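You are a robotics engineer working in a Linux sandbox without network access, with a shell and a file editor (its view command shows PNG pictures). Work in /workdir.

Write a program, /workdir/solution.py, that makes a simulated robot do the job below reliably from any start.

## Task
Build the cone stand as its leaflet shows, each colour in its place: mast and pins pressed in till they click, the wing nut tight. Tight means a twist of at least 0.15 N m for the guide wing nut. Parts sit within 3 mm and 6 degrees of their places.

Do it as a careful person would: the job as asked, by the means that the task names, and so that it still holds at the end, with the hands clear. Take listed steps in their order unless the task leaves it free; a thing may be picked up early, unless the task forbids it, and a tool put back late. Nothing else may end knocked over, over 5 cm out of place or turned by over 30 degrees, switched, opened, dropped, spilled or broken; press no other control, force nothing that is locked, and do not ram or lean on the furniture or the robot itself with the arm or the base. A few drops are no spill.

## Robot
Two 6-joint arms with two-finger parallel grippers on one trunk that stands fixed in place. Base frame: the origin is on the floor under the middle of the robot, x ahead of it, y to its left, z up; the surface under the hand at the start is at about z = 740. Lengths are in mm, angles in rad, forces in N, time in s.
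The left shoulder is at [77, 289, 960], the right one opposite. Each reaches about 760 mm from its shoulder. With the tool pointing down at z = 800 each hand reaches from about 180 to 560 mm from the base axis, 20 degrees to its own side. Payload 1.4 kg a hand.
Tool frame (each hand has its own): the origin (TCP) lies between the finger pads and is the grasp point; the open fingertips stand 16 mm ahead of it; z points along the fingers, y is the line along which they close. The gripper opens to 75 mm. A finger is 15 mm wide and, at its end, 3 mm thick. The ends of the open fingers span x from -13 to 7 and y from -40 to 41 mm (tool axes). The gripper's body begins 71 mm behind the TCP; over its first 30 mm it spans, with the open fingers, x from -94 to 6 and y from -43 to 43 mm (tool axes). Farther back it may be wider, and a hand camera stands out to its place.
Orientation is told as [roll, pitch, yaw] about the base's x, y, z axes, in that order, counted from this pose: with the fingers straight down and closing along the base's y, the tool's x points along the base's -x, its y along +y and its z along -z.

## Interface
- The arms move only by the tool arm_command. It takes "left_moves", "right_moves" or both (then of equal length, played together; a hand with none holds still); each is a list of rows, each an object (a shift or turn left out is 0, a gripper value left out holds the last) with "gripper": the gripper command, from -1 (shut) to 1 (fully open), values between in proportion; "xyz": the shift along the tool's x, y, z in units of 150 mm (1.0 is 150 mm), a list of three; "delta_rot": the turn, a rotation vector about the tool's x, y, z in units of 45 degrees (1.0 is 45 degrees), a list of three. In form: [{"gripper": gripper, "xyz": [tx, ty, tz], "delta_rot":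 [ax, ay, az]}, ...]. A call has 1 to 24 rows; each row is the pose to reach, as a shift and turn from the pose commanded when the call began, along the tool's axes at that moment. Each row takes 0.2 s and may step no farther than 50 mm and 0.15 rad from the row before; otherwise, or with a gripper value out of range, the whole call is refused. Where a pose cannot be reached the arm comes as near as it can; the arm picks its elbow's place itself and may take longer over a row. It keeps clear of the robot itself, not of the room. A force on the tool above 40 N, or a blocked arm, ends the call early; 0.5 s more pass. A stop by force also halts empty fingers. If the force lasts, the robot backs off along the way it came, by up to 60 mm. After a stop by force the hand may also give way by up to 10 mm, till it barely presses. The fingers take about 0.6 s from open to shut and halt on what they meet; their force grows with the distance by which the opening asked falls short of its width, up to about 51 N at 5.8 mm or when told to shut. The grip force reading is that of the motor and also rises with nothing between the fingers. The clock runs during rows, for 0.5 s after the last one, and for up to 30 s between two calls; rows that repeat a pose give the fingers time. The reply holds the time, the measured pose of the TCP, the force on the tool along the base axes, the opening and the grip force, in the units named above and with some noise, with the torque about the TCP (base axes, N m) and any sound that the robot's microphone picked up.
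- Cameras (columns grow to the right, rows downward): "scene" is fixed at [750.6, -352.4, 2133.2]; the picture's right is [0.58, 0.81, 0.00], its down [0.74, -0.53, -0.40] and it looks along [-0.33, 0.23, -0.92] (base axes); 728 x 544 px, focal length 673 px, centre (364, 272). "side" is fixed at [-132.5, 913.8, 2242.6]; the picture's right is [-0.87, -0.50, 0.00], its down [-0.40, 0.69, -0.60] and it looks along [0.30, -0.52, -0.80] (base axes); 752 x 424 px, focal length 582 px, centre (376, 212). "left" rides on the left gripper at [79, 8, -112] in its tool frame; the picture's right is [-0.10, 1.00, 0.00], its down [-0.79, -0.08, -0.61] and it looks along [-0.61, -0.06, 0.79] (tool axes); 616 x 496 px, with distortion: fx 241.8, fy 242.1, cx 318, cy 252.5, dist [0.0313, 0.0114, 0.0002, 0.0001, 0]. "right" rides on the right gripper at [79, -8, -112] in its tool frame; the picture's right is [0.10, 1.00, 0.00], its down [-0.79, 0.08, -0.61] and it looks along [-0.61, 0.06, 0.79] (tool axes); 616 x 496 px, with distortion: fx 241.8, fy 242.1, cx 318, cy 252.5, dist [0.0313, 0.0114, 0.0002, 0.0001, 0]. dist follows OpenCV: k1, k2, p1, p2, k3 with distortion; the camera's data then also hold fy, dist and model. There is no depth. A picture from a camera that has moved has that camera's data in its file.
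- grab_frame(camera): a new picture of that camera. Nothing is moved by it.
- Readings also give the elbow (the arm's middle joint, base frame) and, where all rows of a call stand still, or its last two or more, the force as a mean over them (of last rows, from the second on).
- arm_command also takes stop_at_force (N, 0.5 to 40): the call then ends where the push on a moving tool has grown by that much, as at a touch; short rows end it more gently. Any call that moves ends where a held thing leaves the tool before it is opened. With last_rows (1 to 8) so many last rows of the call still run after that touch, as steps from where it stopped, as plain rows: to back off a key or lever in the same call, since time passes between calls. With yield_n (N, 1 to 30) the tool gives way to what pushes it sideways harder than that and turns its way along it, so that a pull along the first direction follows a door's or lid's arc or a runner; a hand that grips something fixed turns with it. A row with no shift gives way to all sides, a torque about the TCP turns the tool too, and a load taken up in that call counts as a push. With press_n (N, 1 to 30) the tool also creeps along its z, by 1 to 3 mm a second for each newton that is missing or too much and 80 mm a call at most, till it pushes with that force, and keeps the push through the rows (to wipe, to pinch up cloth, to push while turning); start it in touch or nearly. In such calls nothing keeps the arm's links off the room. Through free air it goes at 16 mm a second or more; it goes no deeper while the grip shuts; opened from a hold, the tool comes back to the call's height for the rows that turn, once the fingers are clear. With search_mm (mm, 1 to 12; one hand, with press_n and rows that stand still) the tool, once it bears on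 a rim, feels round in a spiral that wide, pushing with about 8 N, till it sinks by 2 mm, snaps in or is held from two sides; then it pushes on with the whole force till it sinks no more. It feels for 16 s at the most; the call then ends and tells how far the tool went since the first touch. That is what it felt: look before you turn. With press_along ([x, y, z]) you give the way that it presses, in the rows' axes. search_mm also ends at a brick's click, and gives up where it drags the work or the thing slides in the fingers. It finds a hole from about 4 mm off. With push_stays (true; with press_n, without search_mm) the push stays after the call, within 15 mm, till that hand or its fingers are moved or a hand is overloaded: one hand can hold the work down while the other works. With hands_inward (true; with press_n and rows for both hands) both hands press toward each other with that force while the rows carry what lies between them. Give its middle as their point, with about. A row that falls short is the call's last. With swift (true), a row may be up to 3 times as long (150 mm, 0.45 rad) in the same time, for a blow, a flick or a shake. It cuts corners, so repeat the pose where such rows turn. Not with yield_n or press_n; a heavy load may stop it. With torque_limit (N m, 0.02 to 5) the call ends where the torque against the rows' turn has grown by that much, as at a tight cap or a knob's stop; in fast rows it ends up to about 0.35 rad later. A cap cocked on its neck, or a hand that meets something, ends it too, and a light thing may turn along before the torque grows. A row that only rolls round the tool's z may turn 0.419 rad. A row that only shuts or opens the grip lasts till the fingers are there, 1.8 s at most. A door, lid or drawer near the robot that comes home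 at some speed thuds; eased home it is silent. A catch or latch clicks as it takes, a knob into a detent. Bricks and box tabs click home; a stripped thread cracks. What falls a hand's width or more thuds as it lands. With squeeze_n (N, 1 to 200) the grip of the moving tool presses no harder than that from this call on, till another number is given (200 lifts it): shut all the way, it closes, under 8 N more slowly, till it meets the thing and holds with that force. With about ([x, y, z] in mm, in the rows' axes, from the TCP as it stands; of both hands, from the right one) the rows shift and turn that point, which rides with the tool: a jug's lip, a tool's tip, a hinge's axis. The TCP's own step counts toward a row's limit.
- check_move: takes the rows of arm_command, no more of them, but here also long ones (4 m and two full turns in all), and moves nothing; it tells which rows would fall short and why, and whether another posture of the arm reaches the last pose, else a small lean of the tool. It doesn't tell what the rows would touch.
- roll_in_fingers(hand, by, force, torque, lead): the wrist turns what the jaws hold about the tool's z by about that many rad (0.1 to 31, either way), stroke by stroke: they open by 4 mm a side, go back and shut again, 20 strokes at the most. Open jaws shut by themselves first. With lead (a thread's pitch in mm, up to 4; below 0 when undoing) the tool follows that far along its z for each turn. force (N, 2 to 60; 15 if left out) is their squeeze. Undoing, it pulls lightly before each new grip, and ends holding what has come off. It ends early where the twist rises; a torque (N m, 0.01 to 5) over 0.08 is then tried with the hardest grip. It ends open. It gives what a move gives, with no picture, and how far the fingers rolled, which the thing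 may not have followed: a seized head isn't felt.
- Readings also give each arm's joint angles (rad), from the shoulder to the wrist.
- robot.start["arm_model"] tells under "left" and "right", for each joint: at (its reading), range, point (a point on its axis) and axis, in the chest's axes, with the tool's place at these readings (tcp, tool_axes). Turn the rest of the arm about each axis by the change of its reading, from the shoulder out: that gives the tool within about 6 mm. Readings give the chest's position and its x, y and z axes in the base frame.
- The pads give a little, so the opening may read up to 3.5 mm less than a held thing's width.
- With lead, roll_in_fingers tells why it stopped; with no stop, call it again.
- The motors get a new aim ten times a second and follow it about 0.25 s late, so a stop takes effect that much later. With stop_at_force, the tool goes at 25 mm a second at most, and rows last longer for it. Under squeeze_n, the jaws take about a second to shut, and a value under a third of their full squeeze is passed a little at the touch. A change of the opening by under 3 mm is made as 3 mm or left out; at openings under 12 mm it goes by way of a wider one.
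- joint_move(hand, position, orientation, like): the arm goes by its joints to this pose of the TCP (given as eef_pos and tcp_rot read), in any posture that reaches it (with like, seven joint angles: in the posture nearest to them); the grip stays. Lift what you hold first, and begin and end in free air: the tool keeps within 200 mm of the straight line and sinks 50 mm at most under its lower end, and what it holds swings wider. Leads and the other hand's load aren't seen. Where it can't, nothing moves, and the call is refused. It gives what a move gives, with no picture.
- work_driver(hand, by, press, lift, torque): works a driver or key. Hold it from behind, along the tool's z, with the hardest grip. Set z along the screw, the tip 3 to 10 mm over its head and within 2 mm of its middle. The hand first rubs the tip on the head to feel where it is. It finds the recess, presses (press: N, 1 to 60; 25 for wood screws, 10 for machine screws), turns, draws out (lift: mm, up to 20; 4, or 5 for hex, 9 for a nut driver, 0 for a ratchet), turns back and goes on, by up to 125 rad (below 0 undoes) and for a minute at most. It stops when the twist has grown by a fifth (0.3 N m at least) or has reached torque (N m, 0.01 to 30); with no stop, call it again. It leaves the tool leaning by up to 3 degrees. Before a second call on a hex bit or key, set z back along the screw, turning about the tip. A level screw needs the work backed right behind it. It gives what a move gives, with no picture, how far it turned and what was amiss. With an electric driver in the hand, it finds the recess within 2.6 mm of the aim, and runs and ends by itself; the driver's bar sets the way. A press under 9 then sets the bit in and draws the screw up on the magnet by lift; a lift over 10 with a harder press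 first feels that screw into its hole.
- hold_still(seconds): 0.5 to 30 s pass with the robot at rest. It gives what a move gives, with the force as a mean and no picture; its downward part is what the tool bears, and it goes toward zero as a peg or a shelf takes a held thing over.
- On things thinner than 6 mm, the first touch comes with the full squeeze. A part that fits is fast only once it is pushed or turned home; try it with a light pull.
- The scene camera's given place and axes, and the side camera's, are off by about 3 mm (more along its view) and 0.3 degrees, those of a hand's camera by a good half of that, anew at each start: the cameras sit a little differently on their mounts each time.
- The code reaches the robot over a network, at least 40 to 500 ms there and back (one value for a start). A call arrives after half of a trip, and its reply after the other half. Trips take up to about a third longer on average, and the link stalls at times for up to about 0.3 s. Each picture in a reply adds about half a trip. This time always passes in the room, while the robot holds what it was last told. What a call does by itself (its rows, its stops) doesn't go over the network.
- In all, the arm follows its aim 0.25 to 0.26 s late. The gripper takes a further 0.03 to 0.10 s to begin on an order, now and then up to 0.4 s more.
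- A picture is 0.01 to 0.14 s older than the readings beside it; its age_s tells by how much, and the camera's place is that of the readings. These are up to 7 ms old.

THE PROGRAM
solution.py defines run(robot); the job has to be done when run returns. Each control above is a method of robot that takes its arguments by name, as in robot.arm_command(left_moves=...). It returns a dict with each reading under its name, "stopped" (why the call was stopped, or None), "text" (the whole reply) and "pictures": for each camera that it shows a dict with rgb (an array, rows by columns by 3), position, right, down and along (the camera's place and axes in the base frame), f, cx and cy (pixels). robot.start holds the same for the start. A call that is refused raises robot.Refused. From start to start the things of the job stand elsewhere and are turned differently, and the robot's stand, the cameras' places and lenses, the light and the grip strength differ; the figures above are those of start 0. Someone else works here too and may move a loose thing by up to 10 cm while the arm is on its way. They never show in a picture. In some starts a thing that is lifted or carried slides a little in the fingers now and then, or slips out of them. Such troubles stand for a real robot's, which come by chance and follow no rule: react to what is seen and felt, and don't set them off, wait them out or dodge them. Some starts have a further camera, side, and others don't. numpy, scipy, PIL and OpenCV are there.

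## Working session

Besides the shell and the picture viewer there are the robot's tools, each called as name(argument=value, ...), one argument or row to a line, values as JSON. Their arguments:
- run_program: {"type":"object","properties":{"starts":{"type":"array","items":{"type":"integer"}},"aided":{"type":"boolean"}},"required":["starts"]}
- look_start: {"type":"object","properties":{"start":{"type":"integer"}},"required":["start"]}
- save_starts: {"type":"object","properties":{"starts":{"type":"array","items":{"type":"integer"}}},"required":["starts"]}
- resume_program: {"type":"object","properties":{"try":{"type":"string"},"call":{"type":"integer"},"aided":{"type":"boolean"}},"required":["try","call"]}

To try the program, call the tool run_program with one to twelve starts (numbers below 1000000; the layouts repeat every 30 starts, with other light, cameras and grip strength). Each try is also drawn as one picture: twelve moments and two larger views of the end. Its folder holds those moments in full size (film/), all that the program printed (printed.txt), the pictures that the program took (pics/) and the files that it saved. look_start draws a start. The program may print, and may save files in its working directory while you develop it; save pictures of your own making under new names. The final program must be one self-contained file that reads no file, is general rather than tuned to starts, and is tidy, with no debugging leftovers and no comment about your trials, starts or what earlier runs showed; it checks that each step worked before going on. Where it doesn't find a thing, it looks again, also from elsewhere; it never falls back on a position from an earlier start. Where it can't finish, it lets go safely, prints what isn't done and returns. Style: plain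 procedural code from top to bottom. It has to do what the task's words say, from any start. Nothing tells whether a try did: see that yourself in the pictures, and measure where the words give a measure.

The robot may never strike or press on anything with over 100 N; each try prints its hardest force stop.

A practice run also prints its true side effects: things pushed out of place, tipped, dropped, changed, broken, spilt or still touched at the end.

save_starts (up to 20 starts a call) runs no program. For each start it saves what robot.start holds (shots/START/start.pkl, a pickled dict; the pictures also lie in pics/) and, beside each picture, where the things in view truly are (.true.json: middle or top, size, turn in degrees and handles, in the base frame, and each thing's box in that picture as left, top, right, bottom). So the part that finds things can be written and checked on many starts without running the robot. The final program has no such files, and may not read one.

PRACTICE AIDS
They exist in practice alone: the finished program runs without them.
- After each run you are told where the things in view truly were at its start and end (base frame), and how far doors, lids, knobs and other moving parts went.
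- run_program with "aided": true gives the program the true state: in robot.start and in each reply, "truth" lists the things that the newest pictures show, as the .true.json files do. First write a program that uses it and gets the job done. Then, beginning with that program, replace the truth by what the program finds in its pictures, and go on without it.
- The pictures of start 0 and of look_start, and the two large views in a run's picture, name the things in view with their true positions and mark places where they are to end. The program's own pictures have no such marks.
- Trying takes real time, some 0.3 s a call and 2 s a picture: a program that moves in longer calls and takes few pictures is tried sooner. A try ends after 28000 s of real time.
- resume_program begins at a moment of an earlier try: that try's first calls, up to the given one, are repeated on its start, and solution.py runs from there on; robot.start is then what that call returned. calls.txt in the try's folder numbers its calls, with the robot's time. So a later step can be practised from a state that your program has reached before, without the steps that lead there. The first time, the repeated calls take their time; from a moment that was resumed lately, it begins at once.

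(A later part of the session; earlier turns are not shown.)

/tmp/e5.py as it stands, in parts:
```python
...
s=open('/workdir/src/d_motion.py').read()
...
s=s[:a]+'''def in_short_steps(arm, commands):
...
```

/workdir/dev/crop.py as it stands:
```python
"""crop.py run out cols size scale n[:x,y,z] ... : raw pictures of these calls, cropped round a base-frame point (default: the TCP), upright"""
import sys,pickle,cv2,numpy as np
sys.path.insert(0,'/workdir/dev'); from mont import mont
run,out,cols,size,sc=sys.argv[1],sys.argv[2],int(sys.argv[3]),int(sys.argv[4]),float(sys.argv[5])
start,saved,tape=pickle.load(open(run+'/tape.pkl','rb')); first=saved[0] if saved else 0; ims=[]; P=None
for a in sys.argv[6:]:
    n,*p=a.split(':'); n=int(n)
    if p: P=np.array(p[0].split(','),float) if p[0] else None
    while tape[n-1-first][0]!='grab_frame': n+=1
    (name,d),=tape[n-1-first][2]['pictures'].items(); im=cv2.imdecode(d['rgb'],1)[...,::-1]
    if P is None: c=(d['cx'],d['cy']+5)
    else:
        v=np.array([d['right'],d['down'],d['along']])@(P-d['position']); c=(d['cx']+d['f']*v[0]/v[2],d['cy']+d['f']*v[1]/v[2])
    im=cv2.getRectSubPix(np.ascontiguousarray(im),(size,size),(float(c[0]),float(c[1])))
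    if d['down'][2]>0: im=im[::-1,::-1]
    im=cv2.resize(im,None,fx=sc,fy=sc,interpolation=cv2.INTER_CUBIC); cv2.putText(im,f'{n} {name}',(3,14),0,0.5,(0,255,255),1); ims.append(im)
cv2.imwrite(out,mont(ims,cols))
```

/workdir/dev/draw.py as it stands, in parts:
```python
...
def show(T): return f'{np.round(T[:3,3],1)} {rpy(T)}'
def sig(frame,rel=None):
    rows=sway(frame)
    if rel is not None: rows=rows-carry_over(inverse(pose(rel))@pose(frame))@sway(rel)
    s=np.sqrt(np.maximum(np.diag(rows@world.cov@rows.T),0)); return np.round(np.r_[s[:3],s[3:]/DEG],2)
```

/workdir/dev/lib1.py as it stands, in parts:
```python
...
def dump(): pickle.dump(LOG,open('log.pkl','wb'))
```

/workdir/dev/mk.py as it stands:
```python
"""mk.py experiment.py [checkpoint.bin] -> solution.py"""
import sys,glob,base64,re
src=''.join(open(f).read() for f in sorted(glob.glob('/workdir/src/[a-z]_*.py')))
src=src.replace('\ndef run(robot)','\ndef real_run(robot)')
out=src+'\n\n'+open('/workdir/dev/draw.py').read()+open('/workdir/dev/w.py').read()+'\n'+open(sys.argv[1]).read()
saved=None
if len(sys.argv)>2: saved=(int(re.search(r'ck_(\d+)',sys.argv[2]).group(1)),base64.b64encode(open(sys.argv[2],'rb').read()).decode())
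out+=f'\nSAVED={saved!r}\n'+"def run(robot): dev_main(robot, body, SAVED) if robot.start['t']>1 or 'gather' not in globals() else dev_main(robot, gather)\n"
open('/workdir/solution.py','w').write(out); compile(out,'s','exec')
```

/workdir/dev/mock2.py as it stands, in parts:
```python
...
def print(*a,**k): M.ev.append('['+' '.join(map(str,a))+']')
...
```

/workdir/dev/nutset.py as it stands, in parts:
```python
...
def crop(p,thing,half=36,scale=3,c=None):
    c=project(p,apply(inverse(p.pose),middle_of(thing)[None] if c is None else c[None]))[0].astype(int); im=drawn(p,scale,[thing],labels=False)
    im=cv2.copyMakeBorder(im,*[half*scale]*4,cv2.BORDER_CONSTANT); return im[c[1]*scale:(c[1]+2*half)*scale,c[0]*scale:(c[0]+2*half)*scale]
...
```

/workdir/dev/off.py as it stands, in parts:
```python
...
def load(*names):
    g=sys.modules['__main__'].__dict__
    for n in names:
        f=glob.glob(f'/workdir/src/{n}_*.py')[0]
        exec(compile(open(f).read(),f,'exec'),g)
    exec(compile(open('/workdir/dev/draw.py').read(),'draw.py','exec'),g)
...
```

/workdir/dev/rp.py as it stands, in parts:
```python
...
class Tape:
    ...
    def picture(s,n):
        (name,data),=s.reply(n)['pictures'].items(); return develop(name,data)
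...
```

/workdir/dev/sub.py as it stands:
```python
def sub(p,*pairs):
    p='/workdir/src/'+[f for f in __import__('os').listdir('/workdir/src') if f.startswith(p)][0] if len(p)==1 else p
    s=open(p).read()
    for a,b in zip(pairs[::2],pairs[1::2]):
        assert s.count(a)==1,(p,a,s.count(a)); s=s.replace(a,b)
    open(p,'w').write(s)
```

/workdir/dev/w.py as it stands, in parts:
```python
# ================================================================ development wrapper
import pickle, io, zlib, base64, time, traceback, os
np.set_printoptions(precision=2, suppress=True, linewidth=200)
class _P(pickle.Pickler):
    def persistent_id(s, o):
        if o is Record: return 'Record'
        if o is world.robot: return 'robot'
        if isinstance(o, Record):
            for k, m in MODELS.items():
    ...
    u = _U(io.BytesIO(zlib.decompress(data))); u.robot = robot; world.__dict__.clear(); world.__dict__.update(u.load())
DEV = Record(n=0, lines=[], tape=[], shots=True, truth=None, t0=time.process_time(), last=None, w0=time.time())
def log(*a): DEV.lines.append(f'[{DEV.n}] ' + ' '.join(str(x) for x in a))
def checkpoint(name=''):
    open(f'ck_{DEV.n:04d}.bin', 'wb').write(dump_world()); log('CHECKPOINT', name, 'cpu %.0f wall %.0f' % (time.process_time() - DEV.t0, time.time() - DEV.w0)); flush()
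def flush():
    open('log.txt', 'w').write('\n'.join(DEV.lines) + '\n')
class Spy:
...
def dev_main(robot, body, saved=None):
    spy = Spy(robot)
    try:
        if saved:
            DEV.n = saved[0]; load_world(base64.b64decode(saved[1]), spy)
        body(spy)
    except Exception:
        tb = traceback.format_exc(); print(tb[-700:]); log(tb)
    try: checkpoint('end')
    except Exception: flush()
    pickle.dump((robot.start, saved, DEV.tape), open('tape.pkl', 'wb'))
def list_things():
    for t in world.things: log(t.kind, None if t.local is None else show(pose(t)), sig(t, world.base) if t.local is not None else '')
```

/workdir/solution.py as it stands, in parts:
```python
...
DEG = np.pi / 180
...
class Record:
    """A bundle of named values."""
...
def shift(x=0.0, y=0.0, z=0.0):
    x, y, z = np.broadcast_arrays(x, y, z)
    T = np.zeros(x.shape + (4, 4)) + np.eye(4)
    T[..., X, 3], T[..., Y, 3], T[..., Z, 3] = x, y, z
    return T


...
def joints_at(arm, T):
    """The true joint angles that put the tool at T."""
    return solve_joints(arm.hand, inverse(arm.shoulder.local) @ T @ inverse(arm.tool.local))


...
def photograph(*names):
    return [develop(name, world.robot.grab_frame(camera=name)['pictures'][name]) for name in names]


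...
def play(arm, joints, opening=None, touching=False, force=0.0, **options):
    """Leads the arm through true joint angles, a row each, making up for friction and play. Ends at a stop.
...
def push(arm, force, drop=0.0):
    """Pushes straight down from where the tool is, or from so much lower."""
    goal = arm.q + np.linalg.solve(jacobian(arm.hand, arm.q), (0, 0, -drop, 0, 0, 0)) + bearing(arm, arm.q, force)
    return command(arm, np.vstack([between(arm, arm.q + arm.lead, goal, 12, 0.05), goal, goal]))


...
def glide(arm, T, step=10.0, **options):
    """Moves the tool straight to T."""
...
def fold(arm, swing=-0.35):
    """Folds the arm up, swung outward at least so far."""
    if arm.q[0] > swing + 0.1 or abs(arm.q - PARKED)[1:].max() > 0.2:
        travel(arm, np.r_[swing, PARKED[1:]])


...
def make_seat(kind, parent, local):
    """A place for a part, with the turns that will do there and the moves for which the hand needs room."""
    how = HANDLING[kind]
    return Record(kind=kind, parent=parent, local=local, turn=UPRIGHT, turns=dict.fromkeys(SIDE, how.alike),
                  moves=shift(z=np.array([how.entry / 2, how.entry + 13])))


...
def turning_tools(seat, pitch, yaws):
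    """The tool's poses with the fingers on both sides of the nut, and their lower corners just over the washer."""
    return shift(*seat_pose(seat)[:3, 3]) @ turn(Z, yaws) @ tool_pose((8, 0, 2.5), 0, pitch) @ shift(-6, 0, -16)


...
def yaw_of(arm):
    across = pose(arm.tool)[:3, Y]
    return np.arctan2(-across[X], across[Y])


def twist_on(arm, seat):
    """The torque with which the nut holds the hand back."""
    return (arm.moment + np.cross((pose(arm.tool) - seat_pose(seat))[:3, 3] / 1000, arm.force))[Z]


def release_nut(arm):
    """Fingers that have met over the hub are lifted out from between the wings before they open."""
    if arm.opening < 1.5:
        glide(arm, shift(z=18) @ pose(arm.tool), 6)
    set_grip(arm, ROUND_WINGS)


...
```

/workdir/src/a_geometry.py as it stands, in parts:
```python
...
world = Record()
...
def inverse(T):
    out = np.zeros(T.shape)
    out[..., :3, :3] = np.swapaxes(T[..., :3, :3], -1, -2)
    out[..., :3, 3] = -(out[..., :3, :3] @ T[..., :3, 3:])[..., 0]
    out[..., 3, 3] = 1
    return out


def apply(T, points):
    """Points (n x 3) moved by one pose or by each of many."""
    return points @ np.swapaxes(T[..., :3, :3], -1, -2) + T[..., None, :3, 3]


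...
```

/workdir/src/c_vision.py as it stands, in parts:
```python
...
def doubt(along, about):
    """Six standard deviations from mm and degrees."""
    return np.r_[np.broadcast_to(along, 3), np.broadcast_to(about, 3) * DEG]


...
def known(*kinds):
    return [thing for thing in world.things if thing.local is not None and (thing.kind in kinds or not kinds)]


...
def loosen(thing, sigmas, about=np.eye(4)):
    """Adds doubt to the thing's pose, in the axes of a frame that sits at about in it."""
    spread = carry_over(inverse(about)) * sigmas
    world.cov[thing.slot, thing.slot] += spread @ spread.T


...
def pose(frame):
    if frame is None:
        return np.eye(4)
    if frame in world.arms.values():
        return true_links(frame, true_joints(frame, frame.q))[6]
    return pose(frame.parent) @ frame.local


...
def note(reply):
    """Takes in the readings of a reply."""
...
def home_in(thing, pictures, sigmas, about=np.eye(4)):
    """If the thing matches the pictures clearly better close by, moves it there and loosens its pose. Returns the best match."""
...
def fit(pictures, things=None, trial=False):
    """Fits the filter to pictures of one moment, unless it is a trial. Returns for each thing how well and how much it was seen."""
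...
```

View /tmp/m.png

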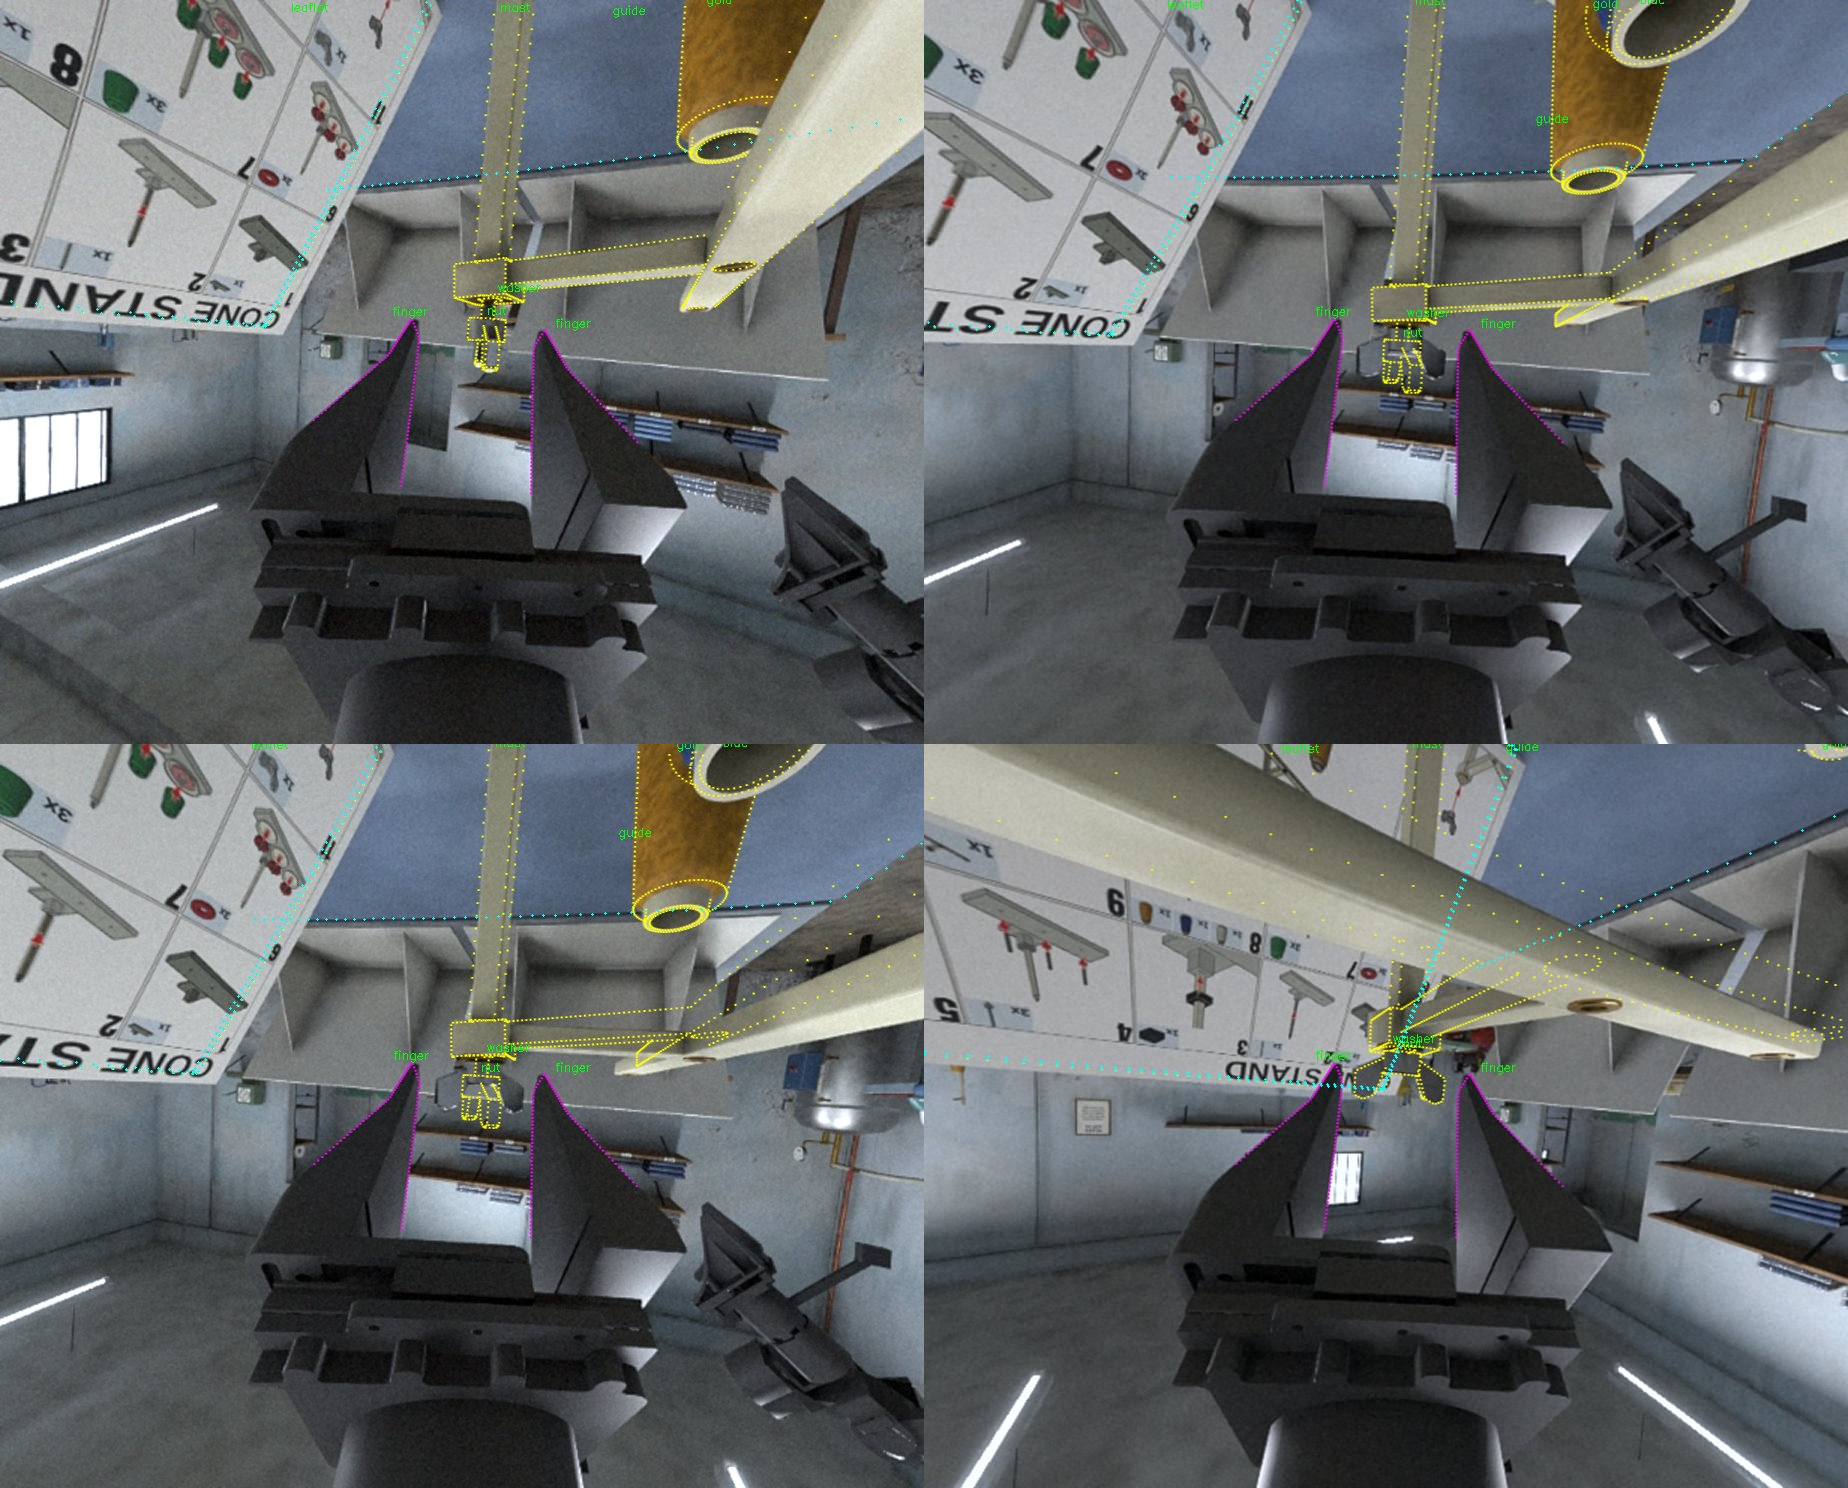

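```bash
cd /workdir; cat > /tmp/g.py <<'E'
import sys; sys.path.insert(0,'/workdir/dev'); import rp
for c,ns in ((789,(790,791)),(802,(803,)),(1006,(1005,1008)),(1011,(1012,))):
    t=ck('/workdir/runs/036_start62/ck_%04d.bin'%c)
    g=known('guide')[0]; m=known('mast')[0]
    print(c,'guide in base',show(inverse(pose(world.base))@pose(g)),'mast in base',show(inverse(pose(world.base))@pose(m)),'base',show(pose(world.base)))
    for n in ns:
        if t.tape[n-1][0]!='grab_frame': continue
        p=t.picture(n)
        loosen(g,doubt(0.3,(2,4,4)))
        if p.name=='scene': loosen(world.base,doubt((1,1,0),(0,0,1)))
        home_in(g,[p],doubt(0.3,(2,4,4)))
        v=fit([p]); 
        print(n,p.name,v.get(g),'guide in base',show(inverse(pose(world.base))@pose(g)),'mast',show(inverse(pose(world.base))@pose(m)),sig(g,world.base),'base',show(pose(world.base)))
E
OMP_NUM_THREADS=1 python3 /tmp/g.py; grep -n "guide" runs/03[345]*/printed.txt | head; ls runs/036_start62/film; grep -n -i "true\|guide" runs/036_start62/calls.txt | head
```

```text
789 guide in base [ 76.9   0.1 227.9] [ 0.3 -5.   0.5] mast in base [75.2 -0.1 11.6] [-0.   0.3  2.7] base [502.4 -27.8 739.9] [-0.  -0.3  3.1]
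802 guide in base [ 76.9   0.1 228. ] [ 0.3 -5.   0.5] mast in base [75.2 -0.1 11.6] [-0.   0.3  2.7] base [502.5 -27.8 739.9] [-0.  -0.3  3.2]
803 right (np.float64(0.7514253839771116), np.float64(293.1901025448646)) guide in base [ 76.3   0.1 228.1] [ 0.2 -5.3 -0. ] mast [75.2 -0.1 11.6] [-0.   0.3  2.7] [0.2  0.35 0.23 0.48 0.19 0.41] base [502.5 -27.7 739.9] [-0.  -0.3  3.2]
1006 guide in base [ 76.4   0.1 228.5] [ 0.3 -5.2  0.5] mast in base [75.3 -0.1 12. ] [-0.1  0.3  2.7] base [502.8 -27.6 739.9] [-0.  -0.3  3.2]
1005 right (np.float64(0.773018887277602), np.float64(264.61189731089365)) guide in base [ 76.9   0.1 228.2] [-0.  -0.3 -6. ] mast [75.3 -0.1 12. ] [-0.1  0.3  2.7] [0.34 0.28 0.29 0.19 0.24 0.32] base [502.8 -27.6 739.9] [-0.  -0.3  3.2]
1008 scene (np.float64(0.8781963679142409), np.float64(116.94524466110857)) guide in base [ 77.3   0.  228. ] [ 0.4 -3.1 -5.7] mast [75.3 -0.1 12. ] [-0.1  0.3  2.7] [0.47 0.43 0.45 1.59 1.61 0.46] base [502.7 -27.5 739.9] [-0.  -0.3  3. ]
1011 guide in base [ 76.4   0.1 228.5] [ 0.3 -5.2  0.5] mast in base [75.3 -0.1 12. ] [-0.1  0.3  2.7] base [502.8 -27.6 739.9] [-0.  -0.3  3.2]
1012 right (np.float64(0.7566964132316413), np.float64(342.16249384683255)) guide in base [ 76.8  -0.2 227.6] [ 0.4 -0.5 -5.6] mast [75.3 -0.1 12. ] [-0.1  0.2  2.7] [0.29 0.28 0.25 0.22 0.21 0.28] base [502.8 -27.6 739.9] [-0.  -0.3  3.2]
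runs/033_start25/printed.txt:1:guide: no way to take the guide to its place
runs/033_start25/printed.txt:2:guide: no way to take the guide to its place
runs/033_start25/printed.txt:3:guide: no way to take the guide to its place
runs/033_start25/printed.txt:4:guide: no way to take the guide to its place
runs/033_start25/printed.txt:5:guide: no way to take the guide to its place
runs/033_start25/printed.txt:6:guide: no way to take the guide to its place
runs/033_start25/printed.txt:7:guide: no way to take the guide to its place
runs/033_start25/printed.txt:9:    do(slip_on,'guide',mast,0,0,MAST_LENGTH); do(slip_on,'washer',mast,0,0,MAST_LENGTH+12); do(screw_on,'nut',mast,0,0,MAST_LENGTH+14)
runs/033_start25/printed.txt:16:<run_path>.Trouble: the guide is not in its place
runs/033_start9/printed.txt:1:guide: no way to take the guide to its place
00_0s.png
01_104s.png
02_254s.png
03_434s.png
04_695s.png
05_839s.png
06_1051s.png
07_1268s.png
08_1429s.png
09_1612s.png
10_1989s.png
11_2160s.png
```

```bash
cd /workdir; ls -ld --time-style=full-iso runs/03[3-6]* solution.py | awk '{print $6,substr($7,1,8),$9}'; for r in runs/03[456]*; do echo $r $(grep CHECKPOINT $r/log.txt | tail -1) $(grep -c "CHECKPOINT tight" $r/log.txt) $(grep "CHECKPOINT tight" $r/log.txt | cut -d' ' -f1); done; grep -n -i "heard\|crack" runs/036_start62/log.txt | cut -c1-220; sed -n '1900,1990p' runs/036_start62/log.txt | grep twist | awk '{printf "%s@%s ", $3,$5}'
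```

```text
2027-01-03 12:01:00 runs/033_start0
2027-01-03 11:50:59 runs/033_start2
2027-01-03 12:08:14 runs/033_start22
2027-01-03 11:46:33 runs/033_start25
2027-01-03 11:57:54 runs/033_start3
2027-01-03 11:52:32 runs/033_start6
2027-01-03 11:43:13 runs/033_start7
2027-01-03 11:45:27 runs/033_start9
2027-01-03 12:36:36 runs/034_start2
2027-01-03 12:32:18 runs/034_start22
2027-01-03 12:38:17 runs/034_start25
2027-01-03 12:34:24 runs/034_start3
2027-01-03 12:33:50 runs/034_start6
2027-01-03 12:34:36 runs/034_start7
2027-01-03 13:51:07 runs/035_start0
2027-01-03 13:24:18 runs/035_start2
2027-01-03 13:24:57 runs/035_start22
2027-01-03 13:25:40 runs/035_start3
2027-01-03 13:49:02 runs/035_start6
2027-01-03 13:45:11 runs/035_start7
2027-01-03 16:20:02 runs/036_start62
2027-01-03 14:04:18 runs/036_start63
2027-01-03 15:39:32 runs/036_start67
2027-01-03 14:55:22 runs/036_start69
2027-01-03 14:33:13 runs/036_start82
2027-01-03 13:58:33 solution.py
runs/034_start2 [258] CHECKPOINT end cpu 71 wall 848 0
runs/034_start22 [177] CHECKPOINT end cpu 85 wall 591 0
runs/034_start25 [276] CHECKPOINT end cpu 82 wall 948 0
runs/034_start3 [192] CHECKPOINT end cpu 72 wall 698 0
runs/034_start6 [228] CHECKPOINT end cpu 66 wall 682 0
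runs/034_start7 [236] CHECKPOINT end cpu 74 wall 710 0
runs/035_start0 [481] CHECKPOINT end cpu 131 wall 2187 0
runs/035_start2 [153] CHECKPOINT end cpu 68 wall 638 0
runs/035_start22 [154] CHECKPOINT end cpu 65 wall 645 0
runs/035_start3 [154] CHECKPOINT end cpu 105 wall 698 0
runs/035_start6 [466] CHECKPOINT end cpu 67 wall 2111 1 [461]
runs/035_start7 [481] CHECKPOINT end cpu 196 wall 1876 0
runs/036_start62 [1099] CHECKPOINT end cpu 185 wall 8270 1 [1002]
runs/036_start63 [67] CHECKPOINT end cpu 44 wall 278 0
runs/036_start67 [1281] CHECKPOINT end cpu 450 wall 5951 0
runs/036_start69 [911] CHECKPOINT end cpu 128 wall 3304 0
runs/036_start82 [560] CHECKPOINT end cpu 212 wall 1980 0
106:[61]     l 6  t 165.5 [567.0, -35.9, 840.4] F [-3.4, 0.9, 15.5] M [-0.19, -0.25, 0.19] w 9.3 53.0 heard: snap
273:[156]     r 5  t 339.8 [490.9, 46.1, 795.1] F [2.1, 2.4, 23.0] M [-0.01, -0.11, 0.05] w 5.0 52.7 heard: snap
363:[208]     r 5  t 425.8 [496.4, -44.8, 799.5] F [-0.8, 0.9, 14.5] M [-0.01, -0.1, 0.0] w 5.0 53.4 heard: snap
424:[243]     r 4  t 483.3 [498.9, -136.5, 796.6] F [-1.4, -0.6, 18.1] M [0.03, -0.17, 0.02] w 4.7 52.7 heard: snap
0.54@61.0 0.65@59.6 0.62@57.8 0.64@56.5 0.67@55.0 0.30@53.1 0.71@52.1 0.74@50.8 0.87@49.4 0.84@48.1 0.86@46.6 0.85@45.2 0.86@43.9 0.88@42.5 0.86@41.1 0.92@39.2 0.92@37.9 1.00@36.7 0.97@35.2 1.02@33.8 1.01@32.5 1.03@31.0 1.02@29.6 1.04@28.0 1.29@26.7 1.09@24.9 1.14@23.8 1.16@22.1 1.13@20.4 1.16@19.1 1.13@18.1 1.21@16.2 1.17@15.1 1.09@13.1 1.24@11.7 
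```

```bash
cd /workdir; for s in 62 67 69; do grep CHECKPOINT runs/036_start$s/log.txt | grep -E "done|survey|tight|end|started|round" | awk '{printf "%s%s:%s ", $1,$4,$NF}'; echo; echo; done;  grep CHECKPOINT runs/035_start6/log.txt | awk '{printf "%s%s%s:%s ", $1,$3,$4,$NF}'; tail -3 runs/036_start62/calls.txt; head -5 runs/036_start62/calls.txt
```

```text
[18]cpu:138 [65]mast:300 [126]collar:492 [160]pin:626 [212]pin:804 [247]pin:941 [278]dish:1038 [313]dish:1155 [360]dish:1321 [392]pad:1423 [421]pad:1509 [450]pad:1643 [481]holder:1769 [513]holder:1925 [541]holder:2042 [574]gold:2243 [605]blue:2408 [640]white:2608 [667]guide:2733 [696]washer:2875 [798]cpu:3391 [802]cpu:3404 [1002]cpu:7181 [1006]nut:7209 [1011]cpu:7226 [1099]cpu:8270 

[19]cpu:130 [60]mast:267 [98]collar:378 [137]pin:524 [168]pin:644 [213]pin:796 [246]dish:885 [283]dish:1013 [317]dish:1125 [344]pad:1209 [372]pad:1290 [403]pad:1384 [432]holder:1490 [462]holder:1633 [493]holder:1757 [527]gold:1902 [563]blue:2069 [597]white:2273 [661]guide:2643 [703]washer:2944 [1281]cpu:5951 

[19]cpu:116 [61]mast:242 [119]collar:407 [152]pin:532 [186]pin:657 [228]pin:794 [260]dish:877 [292]dish:976 [339]dish:1124 [393]pad:1270 [549]pad:1841 [579]pad:1948 [620]holder:2115 [656]holder:2265 [686]holder:2404 [720]gold:2525 [751]blue:2643 [786]white:2799 [854]guide:3102 [884]washer:3237 [911]cpu:3304 

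[18]surveycpu:161 [47]abovemast:242 [64]donemast:315 [79]aboveguide:350 [88]doneguide:370 [113]abovewasher:441 [138]donewasher:509 [168]abovenut:612 [172]aimedcpu:644 [181]startedcpu:684 [186]roundcpu:699 [295]stiffcpu:1391 [328]stiffcpu:1594 [341]stiffcpu:1632 [350]stiffcpu:1662 [359]stiffcpu:1690 [380]stiffcpu:1761 [389]stiffcpu:1794 [419]stiffcpu:1953 [442]stiffcpu:2054 [461]tightcpu:2102 [466]donenut:2111 [466]endcpu:2111 1096 2156.9 s arm_command
1097 2158.1 s arm_command
1098 2159.5 s arm_command
1 3.6 s arm_command
2 7.3 s arm_command
3 11.8 s arm_command
4 12.1 s grab_frame
5 36.5 s arm_command
```

```bash
cd /workdir; sed -n '/^\[455\]/,$p' runs/035_start6/log.txt | cut -c1-170; grep STROKES runs/035_start6/log.txt; cat dev/x15.py 2>/dev/null | head -30; ls dev
```

```text
[455]     l 1  t 905.1 [616.4, 88.8, 998.0] F [-1.3, -1.8, -2.0] M [-0.06, 0.0, 0.26] w 12.9 56.6 stops so far: 1
[455]    twist 0.27 at -27.8 of -29.3
[456]     l 1  t 905.9 [616.2, 89.3, 998.1] F [-4.8, -1.5, -0.1] M [-0.04, -0.02, 0.31] w 12.9 56.9 stops so far: 1
[456]    twist 0.32 at -29.5 of -30.8
[457]     l 1  t 906.7 [616.5, 89.3, 998.1] F [-7.1, -0.4, 0.1] M [-0.04, -0.11, 0.33] w 12.9 57.2 stops so far: 1
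[457]    twist 0.34 at -30.6 of -32.3
[458]     l 1  t 907.4 [616.3, 89.5, 998.2] F [-6.1, -0.2, 0.6] M [-0.04, -0.08, 0.32] w 12.9 56.1 stops so far: 1
[458]    twist 0.33 at -32.2 of -33.8
[459]     l 1  t 908.2 [616.4, 89.5, 998.3] F [-7.0, 0.0, -0.3] M [-0.03, -0.06, 0.31] w 12.9 57.3 stops so far: 1
[459]    twist 0.32 at -33.5 of -35.3
[460]     l 1  t 909.0 [616.2, 89.6, 998.3] F [-6.4, 0.0, 0.2] M [-0.02, 0.0, 0.34] w 12.9 56.7 stops so far: 1
[460]    twist 0.35 at -34.8 of -36.8
[461]     l 1  t 909.7 [616.3, 89.7, 998.7] F [-0.8, -2.5, -0.1] M [0.01, -0.12, 0.44] w 12.9 56.7 stops so far: 1
[461]    twist 0.45 at -36.4 of -38.3
[461] CHECKPOINT tight cpu 67 wall 2102
[462]     l 3  t 910.9 [616.0, 89.0, 998.8] F [-0.2, -0.1, 0.0] M [-0.01, 0.02, -0.01] w 12.9 57.4 stops so far: 1
[463]     l 1  t 911.8 [616.2, 89.2, 998.7] F [-0.6, 0.1, 0.1] M [-0.04, 0.02, -0.02] w 47.9 0.1 stops so far: 1
[464]     l 6  t 913.6 [616.3, 90.0, 1021.7] F [-4.9, 0.9, -1.3] M [-0.01, -0.08, -0.06] w 47.9 0.0 stops so far: 1
[466] CHECKPOINT done nut cpu 67 wall 2111
[466] CHECKPOINT end cpu 67 wall 2111
[181] STROKES left 0.89 57.5 [ 25. -65.]
_do=do
def do(*s):
    DEV.k+=1
    if DEV.k<=len(world.done): return world.done[DEV.k-1]
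    log('STEP',s[1]); world.variety=0; r=s[0](make_seat(s[1],s[2],shift(*s[3:]))) if s[1] in ('nut',) else _do(*s); world.done.append(r); checkpoint('done '+s[1]); return r
def body(robot):
    if not hasattr(world,'base'): set_up(robot); survey(); world.done=[]; checkpoint('survey')
    DEV.k=0; DEV.cap=480; base=world.base
    mast=do(press_in,'mast',base,75,0,11)
    do(slip_on,'guide',mast,0,0,MAST_LENGTH); do(slip_on,'washer',mast,0,0,MAST_LENGTH+12); do(screw_on,'nut',mast,0,0,MAST_LENGTH+14)
all30.sh
ba.py
c1.py
c10.pkl
c10.py
c11.py
c12.py
c13.py
c14.py
c15.py
c2.py
c3.pkl
c3.py
c4.py
c5.py
c6.py
c7.py
c8.py
c9.py
cam.py
cam0.pkl
cam15.pkl
cam3.pkl
crop.py
draw.py
e1.py
e2.py
e3.py
job.py
k0.py
k1.py
kin.py
lib0.py
lib1.py
lib2.py
m1.png
m2.png
m3.png
mk.py
mock.py
mock2.py
models0.py
mont.py
nutset.py
o0.txt
o15.txt
o3.txt
off.py
p1.py
par.sh
plan.py
plot.py
rp.py
s1.py
s10.py
s2.py
s3.py
s4.py
s5.py
s6.py
s7.py
s8.py
s9.py
sub.py
t.py
t1.py
t2.py
tab.py
tab2.py
truth.py
tune.py
v13.pkl
v21.pkl
vis.py
w.py
x0.py
x1.py
x10.py
x11.py
x12.py
x13.py
x14.py
x15.py
x16.py
x2.py
x3.py
x4.py
x5.py
x6.py
x7.py
x8.py
x9.py
```

```bash
cd /workdir; python3 - <<'E'
import sys; sys.path.insert(0,'dev')
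from sub import sub
sub('dev/w.py',"DEV = Record(n=0, lines=[], tape=[],","""class _Tape:
    f = None
    def append(s, e):
        if s.f: pickle.dump(e, s.f); s.f.flush()
DEV = Record(n=0, lines=[], tape=_Tape(),""",
"    spy = Spy(robot)\n","    spy = Spy(robot); DEV.tape.f = open('tape.pkl', 'wb'); DEV.tape.append((robot.start, saved, []))\n",
"    pickle.dump((robot.start, saved, DEV.tape), open('tape.pkl', 'wb'))\n","",
"time.time() - DEV.w0)); flush()","time.time() - DEV.w0), 'MB', __import__('resource').getrusage(0).ru_maxrss // 1024); flush()")
open('dev/tape.py','w').write('''import pickle
def read_tape(run):
    f=open(run+'/tape.pkl','rb'); start,saved,tape=pickle.load(f)
    while True:
        try: tape.append(pickle.load(f))
        except Exception: return start,saved,tape
''')
sub('dev/rp.py',"pickle.load(open(run+'/tape.pkl','rb'))","__import__('tape').read_tape(run)")
sub('dev/crop.py',"pickle.load(open(run+'/tape.pkl','rb'))","__import__('tape').read_tape(run)")
E
cat > dev/x17.py <<'E'
def body(robot):
    DEV.cap=560
    K=lambda k:[x for x in world.things if x.kind==k][0]
    g,m,nut=K('guide'),K('mast'),K('nut'); arm=world.arms['left']; seat=make_seat('nut',m,shift(z=229))
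    def tool_at(a): return turning_tools(seat,57.5*DEG,a)
    def see(first=False):
        p,=photograph('left')
        loosen(g,doubt(0.1,(1,3,4) if first else (0.3,0.3,2)))
        if first: home_in(g,[p],doubt(0.3,(2,4,4)))
        v=fit([p],[t for t in known() if t is not nut])
        log('GUIDE',v.get(g),show(inverse(pose(world.base))@pose(g)),sig(g,world.base),'hand %.1f'%(yaw_of(arm)/DEG))
    def go(y):
        play(arm,joints_at(arm,tool_at(np.array([y,y]))),touching=True)
        log('   twist %.2f at %.1f of %.1f w %.1f'%(twist_on(arm,seat),yaw_of(arm)/DEG,y/DEG,arm.opening))
    see(True); push(arm,0); see()
    y0=yaw_of(arm)
    for i in range(1,11):
        go(y0+2*i*DEG); see()
    push(arm,0); see()
    y1=yaw_of(arm)
    for i in range(1,17):
        go(y1-2*i*DEG)
        if i%2==0: see()
    push(arm,0); see(); y0=yaw_of(arm)
    for i in range(1,6):
        go(y0+2*i*DEG); see()
    push(arm,0); release_nut(arm); see()
    glide(arm,shift(z=28)@pose(arm.tool),6); fold(arm); photograph('scene')
E
python3 dev/mk.py dev/x17.py runs/035_start6/ck_0461.bin; ls -la solution.py
```

```text
-rw-r--r-- 1 agent agent 679339 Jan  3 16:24 solution.py
```

resume_program(
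  try="035_start6",
  call=461,
)

```text
start 6: the program ran to its end; ended at 958 s after 67 calls; force stops 0; side effects: none; picture: runs/037_start6/film.png
truly, at the start (base frame, mm): stand base middle [573.0, 83.0, 762.0], turned -91.0 degrees; cone dish middle [381.0, 305.0, 748.0], turned 8.0 degrees; felt pad middle [465.0, -113.0, 760.0], turned 180.0 degrees; cone holder middle [735.0, -201.0, 765.0], turned 34.0 degrees; topstitch cone middle [521.0, 431.0, 798.0], turned 30.0 degrees; cone dish middle [493.0, 294.0, 748.0], turned -179.0 degrees; felt pad middle [465.0, -185.0, 760.0], turned 180.0 degrees; cone holder middle [479.0, -348.0, 765.0], turned -43.0 degrees; topstitch cone middle [638.0, 453.0, 798.0], turned -137.0 degrees; cone dish middle [617.0, 328.0, 748.0], turned 0.0 degrees; felt pad middle [465.0, -257.0, 760.0], turned 180.0 degrees; cone holder middle [552.0, -310.0, 769.0], turned 21.0 degrees; topstitch cone middle [395.0, 434.0, 798.0], turned 163.0 degrees; mast collar middle [406.0, -83.0, 755.0], turned -173.0 degrees; thread guide middle [418.0, 116.0, 758.0], turned -87.0 degrees; brass washer middle [385.0, -185.0, 758.0], turned 180.0 degrees
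truly, at the end (base frame, mm): stand base middle [573.0, 83.0, 762.0], turned -91.0 degrees; cone dish middle [381.0, 305.0, 748.0], turned 8.0 degrees; felt pad middle [465.0, -113.0, 760.0], turned 180.0 degrees; cone holder middle [735.0, -201.0, 765.0], turned 34.0 degrees; topstitch cone middle [521.0, 431.0, 798.0], turned 30.0 degrees; cone dish middle [493.0, 294.0, 748.0], turned -179.0 degrees; felt pad middle [465.0, -185.0, 760.0], turned 180.0 degrees; cone holder middle [479.0, -348.0, 765.0], turned -43.0 degrees; topstitch cone middle [638.0, 453.0, 798.0], turned -137.0 degrees; cone dish middle [617.0, 328.0, 748.0], turned 0.0 degrees; felt pad middle [465.0, -257.0, 760.0], turned 180.0 degrees; cone holder middle [552.0, -310.0, 769.0], turned 21.0 degrees; topstitch cone middle [395.0, 434.0, 798.0], turned 163.0 degrees; mast collar middle [406.0, -83.0, 755.0], turned -173.0 degrees; thread guide middle [582.0, 85.0, 973.0], turned -93.0 degrees; brass washer middle [618.0, 83.0, 980.0], turned -133.0 degrees
```

```bash
cd /workdir; grep -E "GUIDE|twist|heard|CHECKP" runs/037_start6/log.txt | cut -c1-170 | sed 's/np.float64//g; s/\(\.[0-9][0-9]\)[0-9]*/\1/g'; cat runs/037_start6/printed.txt
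```

```text
[462] GUIDE ((0.76), (294.55)) [ 77.1  -0.1 227.3] [ 0.7 -0.1 -1.7] [0.36 0.33 0.28 0.29 0.21 0.31] hand -36.3
[464] GUIDE ((0.77), (305.40)) [ 77.   -0.1 227.2] [ 0.5 -0.1 -1.8] [0.36 0.33 0.27 0.23 0.18 0.26] hand -36.4
[465]    twist -0.07 at -34.5 of -34.4 w 12.9
[466] GUIDE ((0.78), (298.82)) [ 77.   -0.2 227.3] [ 0.5 -0.  -1.6] [0.36 0.33 0.27 0.23 0.19 0.29] hand -34.5
[467]    twist -0.08 at -32.4 of -32.4 w 12.5
[468] GUIDE ((0.78), (297.84)) [ 77.   -0.3 227.3] [ 0.5  0.1 -1.7] [0.36 0.33 0.27 0.22 0.18 0.28] hand -32.4
[469]    twist -0.05 at -30.2 of -30.4 w 12.5
[470] GUIDE ((0.79), (291.37)) [ 77.1  -0.3 227.3] [ 0.4  0.  -1.8] [0.37 0.33 0.27 0.21 0.19 0.28] hand -30.3
[471]    twist -0.07 at -28.4 of -28.4 w 12.5
[472] GUIDE ((0.79), (290.97)) [ 77.2  -0.2 227.3] [ 0.3  0.1 -2. ] [0.37 0.33 0.27 0.2  0.18 0.26] hand -28.4
[473]    twist -0.15 at -26.6 of -26.4 w 12.5
[474] GUIDE ((0.79), (288.76)) [ 77.2  -0.2 227.3] [ 0.4  0.  -1.6] [0.37 0.33 0.27 0.19 0.18 0.26] hand -26.6
[475]    twist -0.29 at -25.0 of -24.4 w 12.5
[476] GUIDE ((0.78), (283.58)) [ 77.2  -0.2 227.4] [ 0.4  0.  -1.6] [0.38 0.33 0.27 0.18 0.18 0.25] hand -25.0
[477]    twist -0.20 at -23.1 of -22.4 w 12.5
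[478] GUIDE ((0.79), (270.00)) [ 77.2  -0.2 227.3] [ 0.3 -0.1 -1.8] [0.39 0.33 0.27 0.18 0.19 0.27] hand -23.2
[479]    twist -0.22 at -20.9 of -20.4 w 12.5
[480] GUIDE ((0.79), (263.04)) [ 77.2  -0.2 227.4] [ 0.3 -0.  -1.8] [0.39 0.32 0.27 0.18 0.19 0.26] hand -20.9
[481]    twist -0.23 at -18.9 of -18.4 w 12.5
[482] GUIDE ((0.81), (255.83)) [ 77.2  -0.2 227.4] [ 0.3 -0.1 -1.7] [0.4  0.32 0.27 0.17 0.2  0.26] hand -18.9
[483]    twist -0.23 at -16.8 of -16.4 w 12.5
[484] GUIDE ((0.81), (248.37)) [ 77.2  -0.1 227.4] [ 0.2 -0.1 -1.9] [0.4  0.31 0.27 0.16 0.2  0.25] hand -16.8
[486] GUIDE ((0.79), (254.79)) [ 77.2  -0.  227.5] [ 0.3  0.  -1.9] [0.41 0.31 0.27 0.16 0.2  0.24] hand -16.7
[487]    twist 0.22 at -17.5 of -18.7 w 12.5
[488]    twist 0.26 at -19.2 of -20.7 w 12.5
[489] GUIDE ((0.79), (256.93)) [ 77.3   0.  227.5] [ 0.2  0.1 -2. ] [0.41 0.31 0.27 0.17 0.2  0.26] hand -19.1
[490]    twist 0.28 at -21.2 of -22.7 w 12.5
[491]    twist 0.30 at -23.3 of -24.7 w 12.5
[492] GUIDE ((0.79), (269.32)) [ 77.4   0.1 227.4] [ 0.2 -0.  -2.1] [0.41 0.32 0.27 0.18 0.19 0.28] hand -23.2
[493]    twist 0.28 at -25.0 of -26.7 w 12.5
[494]    twist 0.35 at -26.7 of -28.7 w 12.5
[495] GUIDE ((0.79), (287.23)) [ 77.4   0.  227.4] [ 0.3 -0.1 -1.7] [0.4  0.32 0.27 0.18 0.19 0.25] hand -26.7
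[496]    twist 0.34 at -28.9 of -30.7 w 12.5
[497]    twist 0.33 at -30.8 of -32.7 w 12.5
[498] GUIDE ((0.79), (295.25)) [ 77.3  -0.  227.4] [ 0.4 -0.1 -1.7] [0.39 0.33 0.27 0.21 0.19 0.29] hand -30.7
[499]    twist 0.40 at -32.6 of -34.7 w 12.5
[500]    twist 0.39 at -34.7 of -36.7 w 12.5
[501] GUIDE ((0.79), (301.14)) [ 77.1  -0.  227.5] [ 0.4 -0.1 -1.8] [0.38 0.33 0.26 0.22 0.18 0.29] hand -34.7
[502]    twist 0.36 at -36.7 of -38.7 w 12.5
[503]    twist 0.33 at -38.7 of -40.7 w 12.5
[504] GUIDE ((0.77), (304.01)) [ 77.   -0.  227.5] [ 0.5 -0.1 -1.9] [0.37 0.34 0.26 0.24 0.18 0.31] hand -38.7
[505]    twist 0.35 at -40.7 of -42.7 w 12.9
[506]    twist 0.32 at -42.7 of -44.7 w 12.9
[507] GUIDE ((0.77), (275.34)) [ 76.8   0.  227.6] [ 0.6 -0.1 -2.1] [0.37 0.34 0.26 0.27 0.19 0.32] hand -42.8
[508]    twist 0.41 at -45.2 of -46.7 w 12.9
[509]    twist 0.27 at -47.4 of -48.7 w 12.9
[510] GUIDE ((0.77), (244.95)) [ 76.7   0.1 227.7] [ 0.5  0.  -2.4] [0.36 0.35 0.26 0.28 0.19 0.33] hand -47.4
[512] GUIDE ((0.76), (240.94)) [ 76.5   0.2 227.7] [ 0.6 -0.1 -2.1] [0.36 0.35 0.26 0.3  0.19 0.34] hand -47.3
[513]    twist -0.13 at -45.8 of -45.3 w 12.9
[514] GUIDE ((0.77), (257.05)) [ 76.4   0.2 227.8] [ 0.6 -0.1 -2. ] [0.36 0.35 0.26 0.27 0.19 0.32] hand -45.8
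[515]    twist -0.12 at -43.7 of -43.3 w 12.9
[516] GUIDE ((0.74), (258.91)) [ 76.3   0.2 227.8] [ 0.8 -0.  -2.2] [0.36 0.35 0.26 0.27 0.19 0.32] hand -43.7
[517]    twist -0.07 at -41.3 of -41.3 w 12.9
[518] GUIDE ((0.78), (280.55)) [ 76.3   0.2 227.8] [ 0.8 -0.1 -2. ] [0.36 0.35 0.26 0.26 0.19 0.31] hand -41.3
[519]    twist -0.04 at -39.3 of -39.3 w 12.5
[520] GUIDE ((0.78), (289.20)) [ 76.4   0.3 227.8] [ 0.7  0.  -2.1] [0.36 0.35 0.26 0.25 0.19 0.32] hand -39.3
[521]    twist -0.04 at -37.3 of -37.3 w 12.5
[522] GUIDE ((0.79), (296.13)) [ 76.4   0.3 227.8] [ 0.5  0.1 -2.3] [0.36 0.35 0.25 0.24 0.18 0.31] hand -37.3
[525] GUIDE ((0.80), (295.26)) [ 76.4   0.3 227.8] [ 0.4 -0.  -2.3] [0.36 0.35 0.25 0.23 0.18 0.29] hand -37.0
[528] CHECKPOINT end cpu 6 wall 2115 MB 130
```

```bash
cd /workdir; cat > /tmp/g.py <<'E'
import sys; sys.path.insert(0,'/workdir/dev'); import rp
run,c=sys.argv[1].split(':')
t=ck('/workdir/runs/%s/ck_%04d.bin'%(run,int(c)))
g=known('guide')[0]; m=known('mast')[0]; nut=known('nut')[0]
first=t.first
for n in range(int(c)+1,first+len(t.tape)+1):
    name,k,rep=t.tape[n-1-first]
    if name!='grab_frame':
        if not isinstance(rep,str): note(rep)
        continue
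    if k['camera']=='scene': continue
    p=t.picture(n); arm=world.arms[p.name]
    loosen(g,doubt(0.1,(0.5,2,2)))
    home_in(g,[p],doubt(0.1,(1,2,3)))
    v=fit([p],[x for x in known() if x is not nut]); 
    print(n,p.name,'%.2f/%.0f'%v.get(g,(0,0)),show(inverse(pose(world.base))@pose(g)),'hand %.0f'%(yaw_of(arm)/DEG),'tip z %.1f'%(apply(inverse(pose(m))@pose(arm.tool),np.array([[6,0,16.]]))[0,2]-227))
E
for a in 036_start62:802 035_start6:186; do OMP_NUM_THREADS=1 python3 /tmp/g.py $a > /tmp/g_${a%:*}.txt 2>&1 & done; wait; cat /tmp/g_036_start62.txt; echo; cat /tmp/g_035_start6.txt; ls runs/035_start0/ck* runs/035_start7/ck* | tr '\n' ' '; grep "CHECKPOINT round" runs/035_start[07]/log.txt
```

```text
803 right 0.76/294 [ 76.6   0.1 228. ] [ 0.  -5.2 -0.2] hand 65 tip z 9.9
815 right 0.76/264 [ 76.3   0.1 228.3] [ 0.2 -5.  -0.2] hand 75 tip z 2.6
828 right 0.68/289 [ 76.1   0.2 228.4] [-0.2 -5.4 -0.7] hand 75 tip z 4.4
838 right 0.75/282 [ 75.7   0.2 228.6] [ 0.3 -5.3 -0.2] hand 75 tip z 3.2
849 right 0.80/264 [ 75.8   0.3 228.7] [-0.  -5.3  0.4] hand 75 tip z 3.8
858 right 0.78/266 [ 75.8   0.2 228.9] [ 0.  -5.3  0.5] hand 75 tip z 4.3
869 right 0.77/290 [ 75.5   0.3 228.9] [-0.3 -5.3  0.7] hand 75 tip z 8.6
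881 right 0.80/262 [ 75.6   0.3 229. ] [-0.2 -5.4  0.5] hand 75 tip z 4.5
894 right 0.78/247 [ 75.4   0.1 229. ] [ 0.5 -5.6 -1.3] hand 75 tip z 0.2
912 right 0.77/290 [ 75.3   0.1 228.9] [ 0.  -5.7  0.4] hand 75 tip z 7.2
935 right 0.77/201 [ 75.2   0.1 228.9] [-0.3 -4.8 -0. ] hand 76 tip z 2.1
952 right 0.80/252 [ 75.3   0.1 229. ] [ 0.1 -2.6 -3.8] hand 75 tip z 5.6
966 right 0.80/198 [ 75.3   0.1 228.9] [-0.  -0.2 -5.7] hand 75 tip z 5.5
1005 right 0.78/257 [ 75.5  -0.3 228.7] [-0.  -0.3 -5.9] hand 16 tip z 4.5
1010 right 0.71/346 [ 75.8  -0.3 228.4] [ 0.2 -0.1 -6.2] hand 25 tip z 32.8
1012 right 0.75/319 [ 76.   -0.3 228.3] [ 0.4 -0.2 -5.2] hand 25 tip z 8.6

188 left 0.67/232 [ 77.1   0.2 227.2] [-0.4 -5.2 -0. ] hand 5 tip z 12.7
200 left 0.73/328 [ 77.3   0.  227.1] [-0.8 -6.1 -1.3] hand 25 tip z 13.2
211 left 0.75/327 [ 77.4   0.1 227.2] [-0.9 -6.1 -1.4] hand 25 tip z 11.9
222 left 0.75/329 [ 77.4   0.1 227.2] [-0.8 -6.  -1.4] hand 25 tip z 11.3
233 left 0.74/330 [ 77.5   0.1 227.2] [-0.8 -6.  -1.3] hand 25 tip z 11.9
244 left 0.73/334 [ 77.5   0.2 227.3] [-0.8 -6.1 -1.4] hand 25 tip z 9.1
255 left 0.71/336 [ 77.6   0.2 227.3] [-0.7 -6.2 -1.4] hand 25 tip z 10.0
266 left 0.73/336 [ 77.6   0.2 227.3] [-0.6 -6.  -1.3] hand 25 tip z 8.6
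277 left 0.74/332 [ 77.6   0.2 227.3] [-0.8 -6.1 -1.4] hand 25 tip z 8.9
288 left 0.73/337 [ 77.6   0.2 227.3] [-0.6 -6.1 -1.3] hand 25 tip z 8.6
310 left 0.73/342 [ 77.5   0.2 227.3] [-0.7 -4.8 -2.4] hand 25 tip z 7.9
321 left 0.71/343 [ 77.5   0.2 227. ] [-0.4 -2.2 -3.4] hand 25 tip z 8.4
339 left 0.76/286 [ 77.4   0.1 226.9] [-0.6 -0.5 -4.4] hand 25 tip z 4.6
378 left 0.73/336 [ 77.4   0.1 226.7] [-0.5 -0.5 -4.3] hand 25 tip z 8.0
410 left 0.73/335 [ 77.3   0.1 226.4] [-0.6 -2.  -3.8] hand 25 tip z 12.2
434 left 0.79/283 [ 77.4   0.2 226.3] [-0.8 -0.3 -3.7] hand 25 tip z 5.1
465 left 0.60/356 [ 77.   -0.2 226.7] [-0.3 -0.4 -2.9] hand -36 tip z 26.9
466 right 0.00/0 [ 77.   -0.2 226.7] [-0.3 -0.4 -2.9] hand -20 tip z 147.9
runs/035_start0/ck_0019.bin runs/035_start0/ck_0062.bin runs/035_start0/ck_0071.bin runs/035_start0/ck_0090.bin runs/035_start0/ck_0143.bin runs/035_start0/ck_0163.bin runs/035_start0/ck_0170.bin runs/035_start0/ck_0258.bin runs/035_start0/ck_0261.bin runs/035_start0/ck_0271.bin runs/035_start0/ck_0275.bin runs/035_start0/ck_0291.bin runs/035_start0/ck_0338.bin runs/035_start0/ck_0376.bin runs/035_start0/ck_0401.bin runs/035_start0/ck_0427.bin runs/035_start0/ck_0466.bin runs/035_start0/ck_0481.bin runs/035_start7/ck_0019.bin runs/035_start7/ck_0045.bin runs/035_start7/ck_0061.bin runs/035_start7/ck_0081.bin runs/035_start7/ck_0102.bin runs/035_start7/ck_0120.bin runs/035_start7/ck_0132.bin runs/035_start7/ck_0142.bin runs/035_start7/ck_0235.bin runs/035_start7/ck_0310.bin runs/035_start7/ck_0377.bin runs/035_start7/ck_0446.bin runs/035_start7/ck_0481.bin runs/035_start0/log.txt:[275] CHECKPOINT round cpu 127 wall 1097
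```

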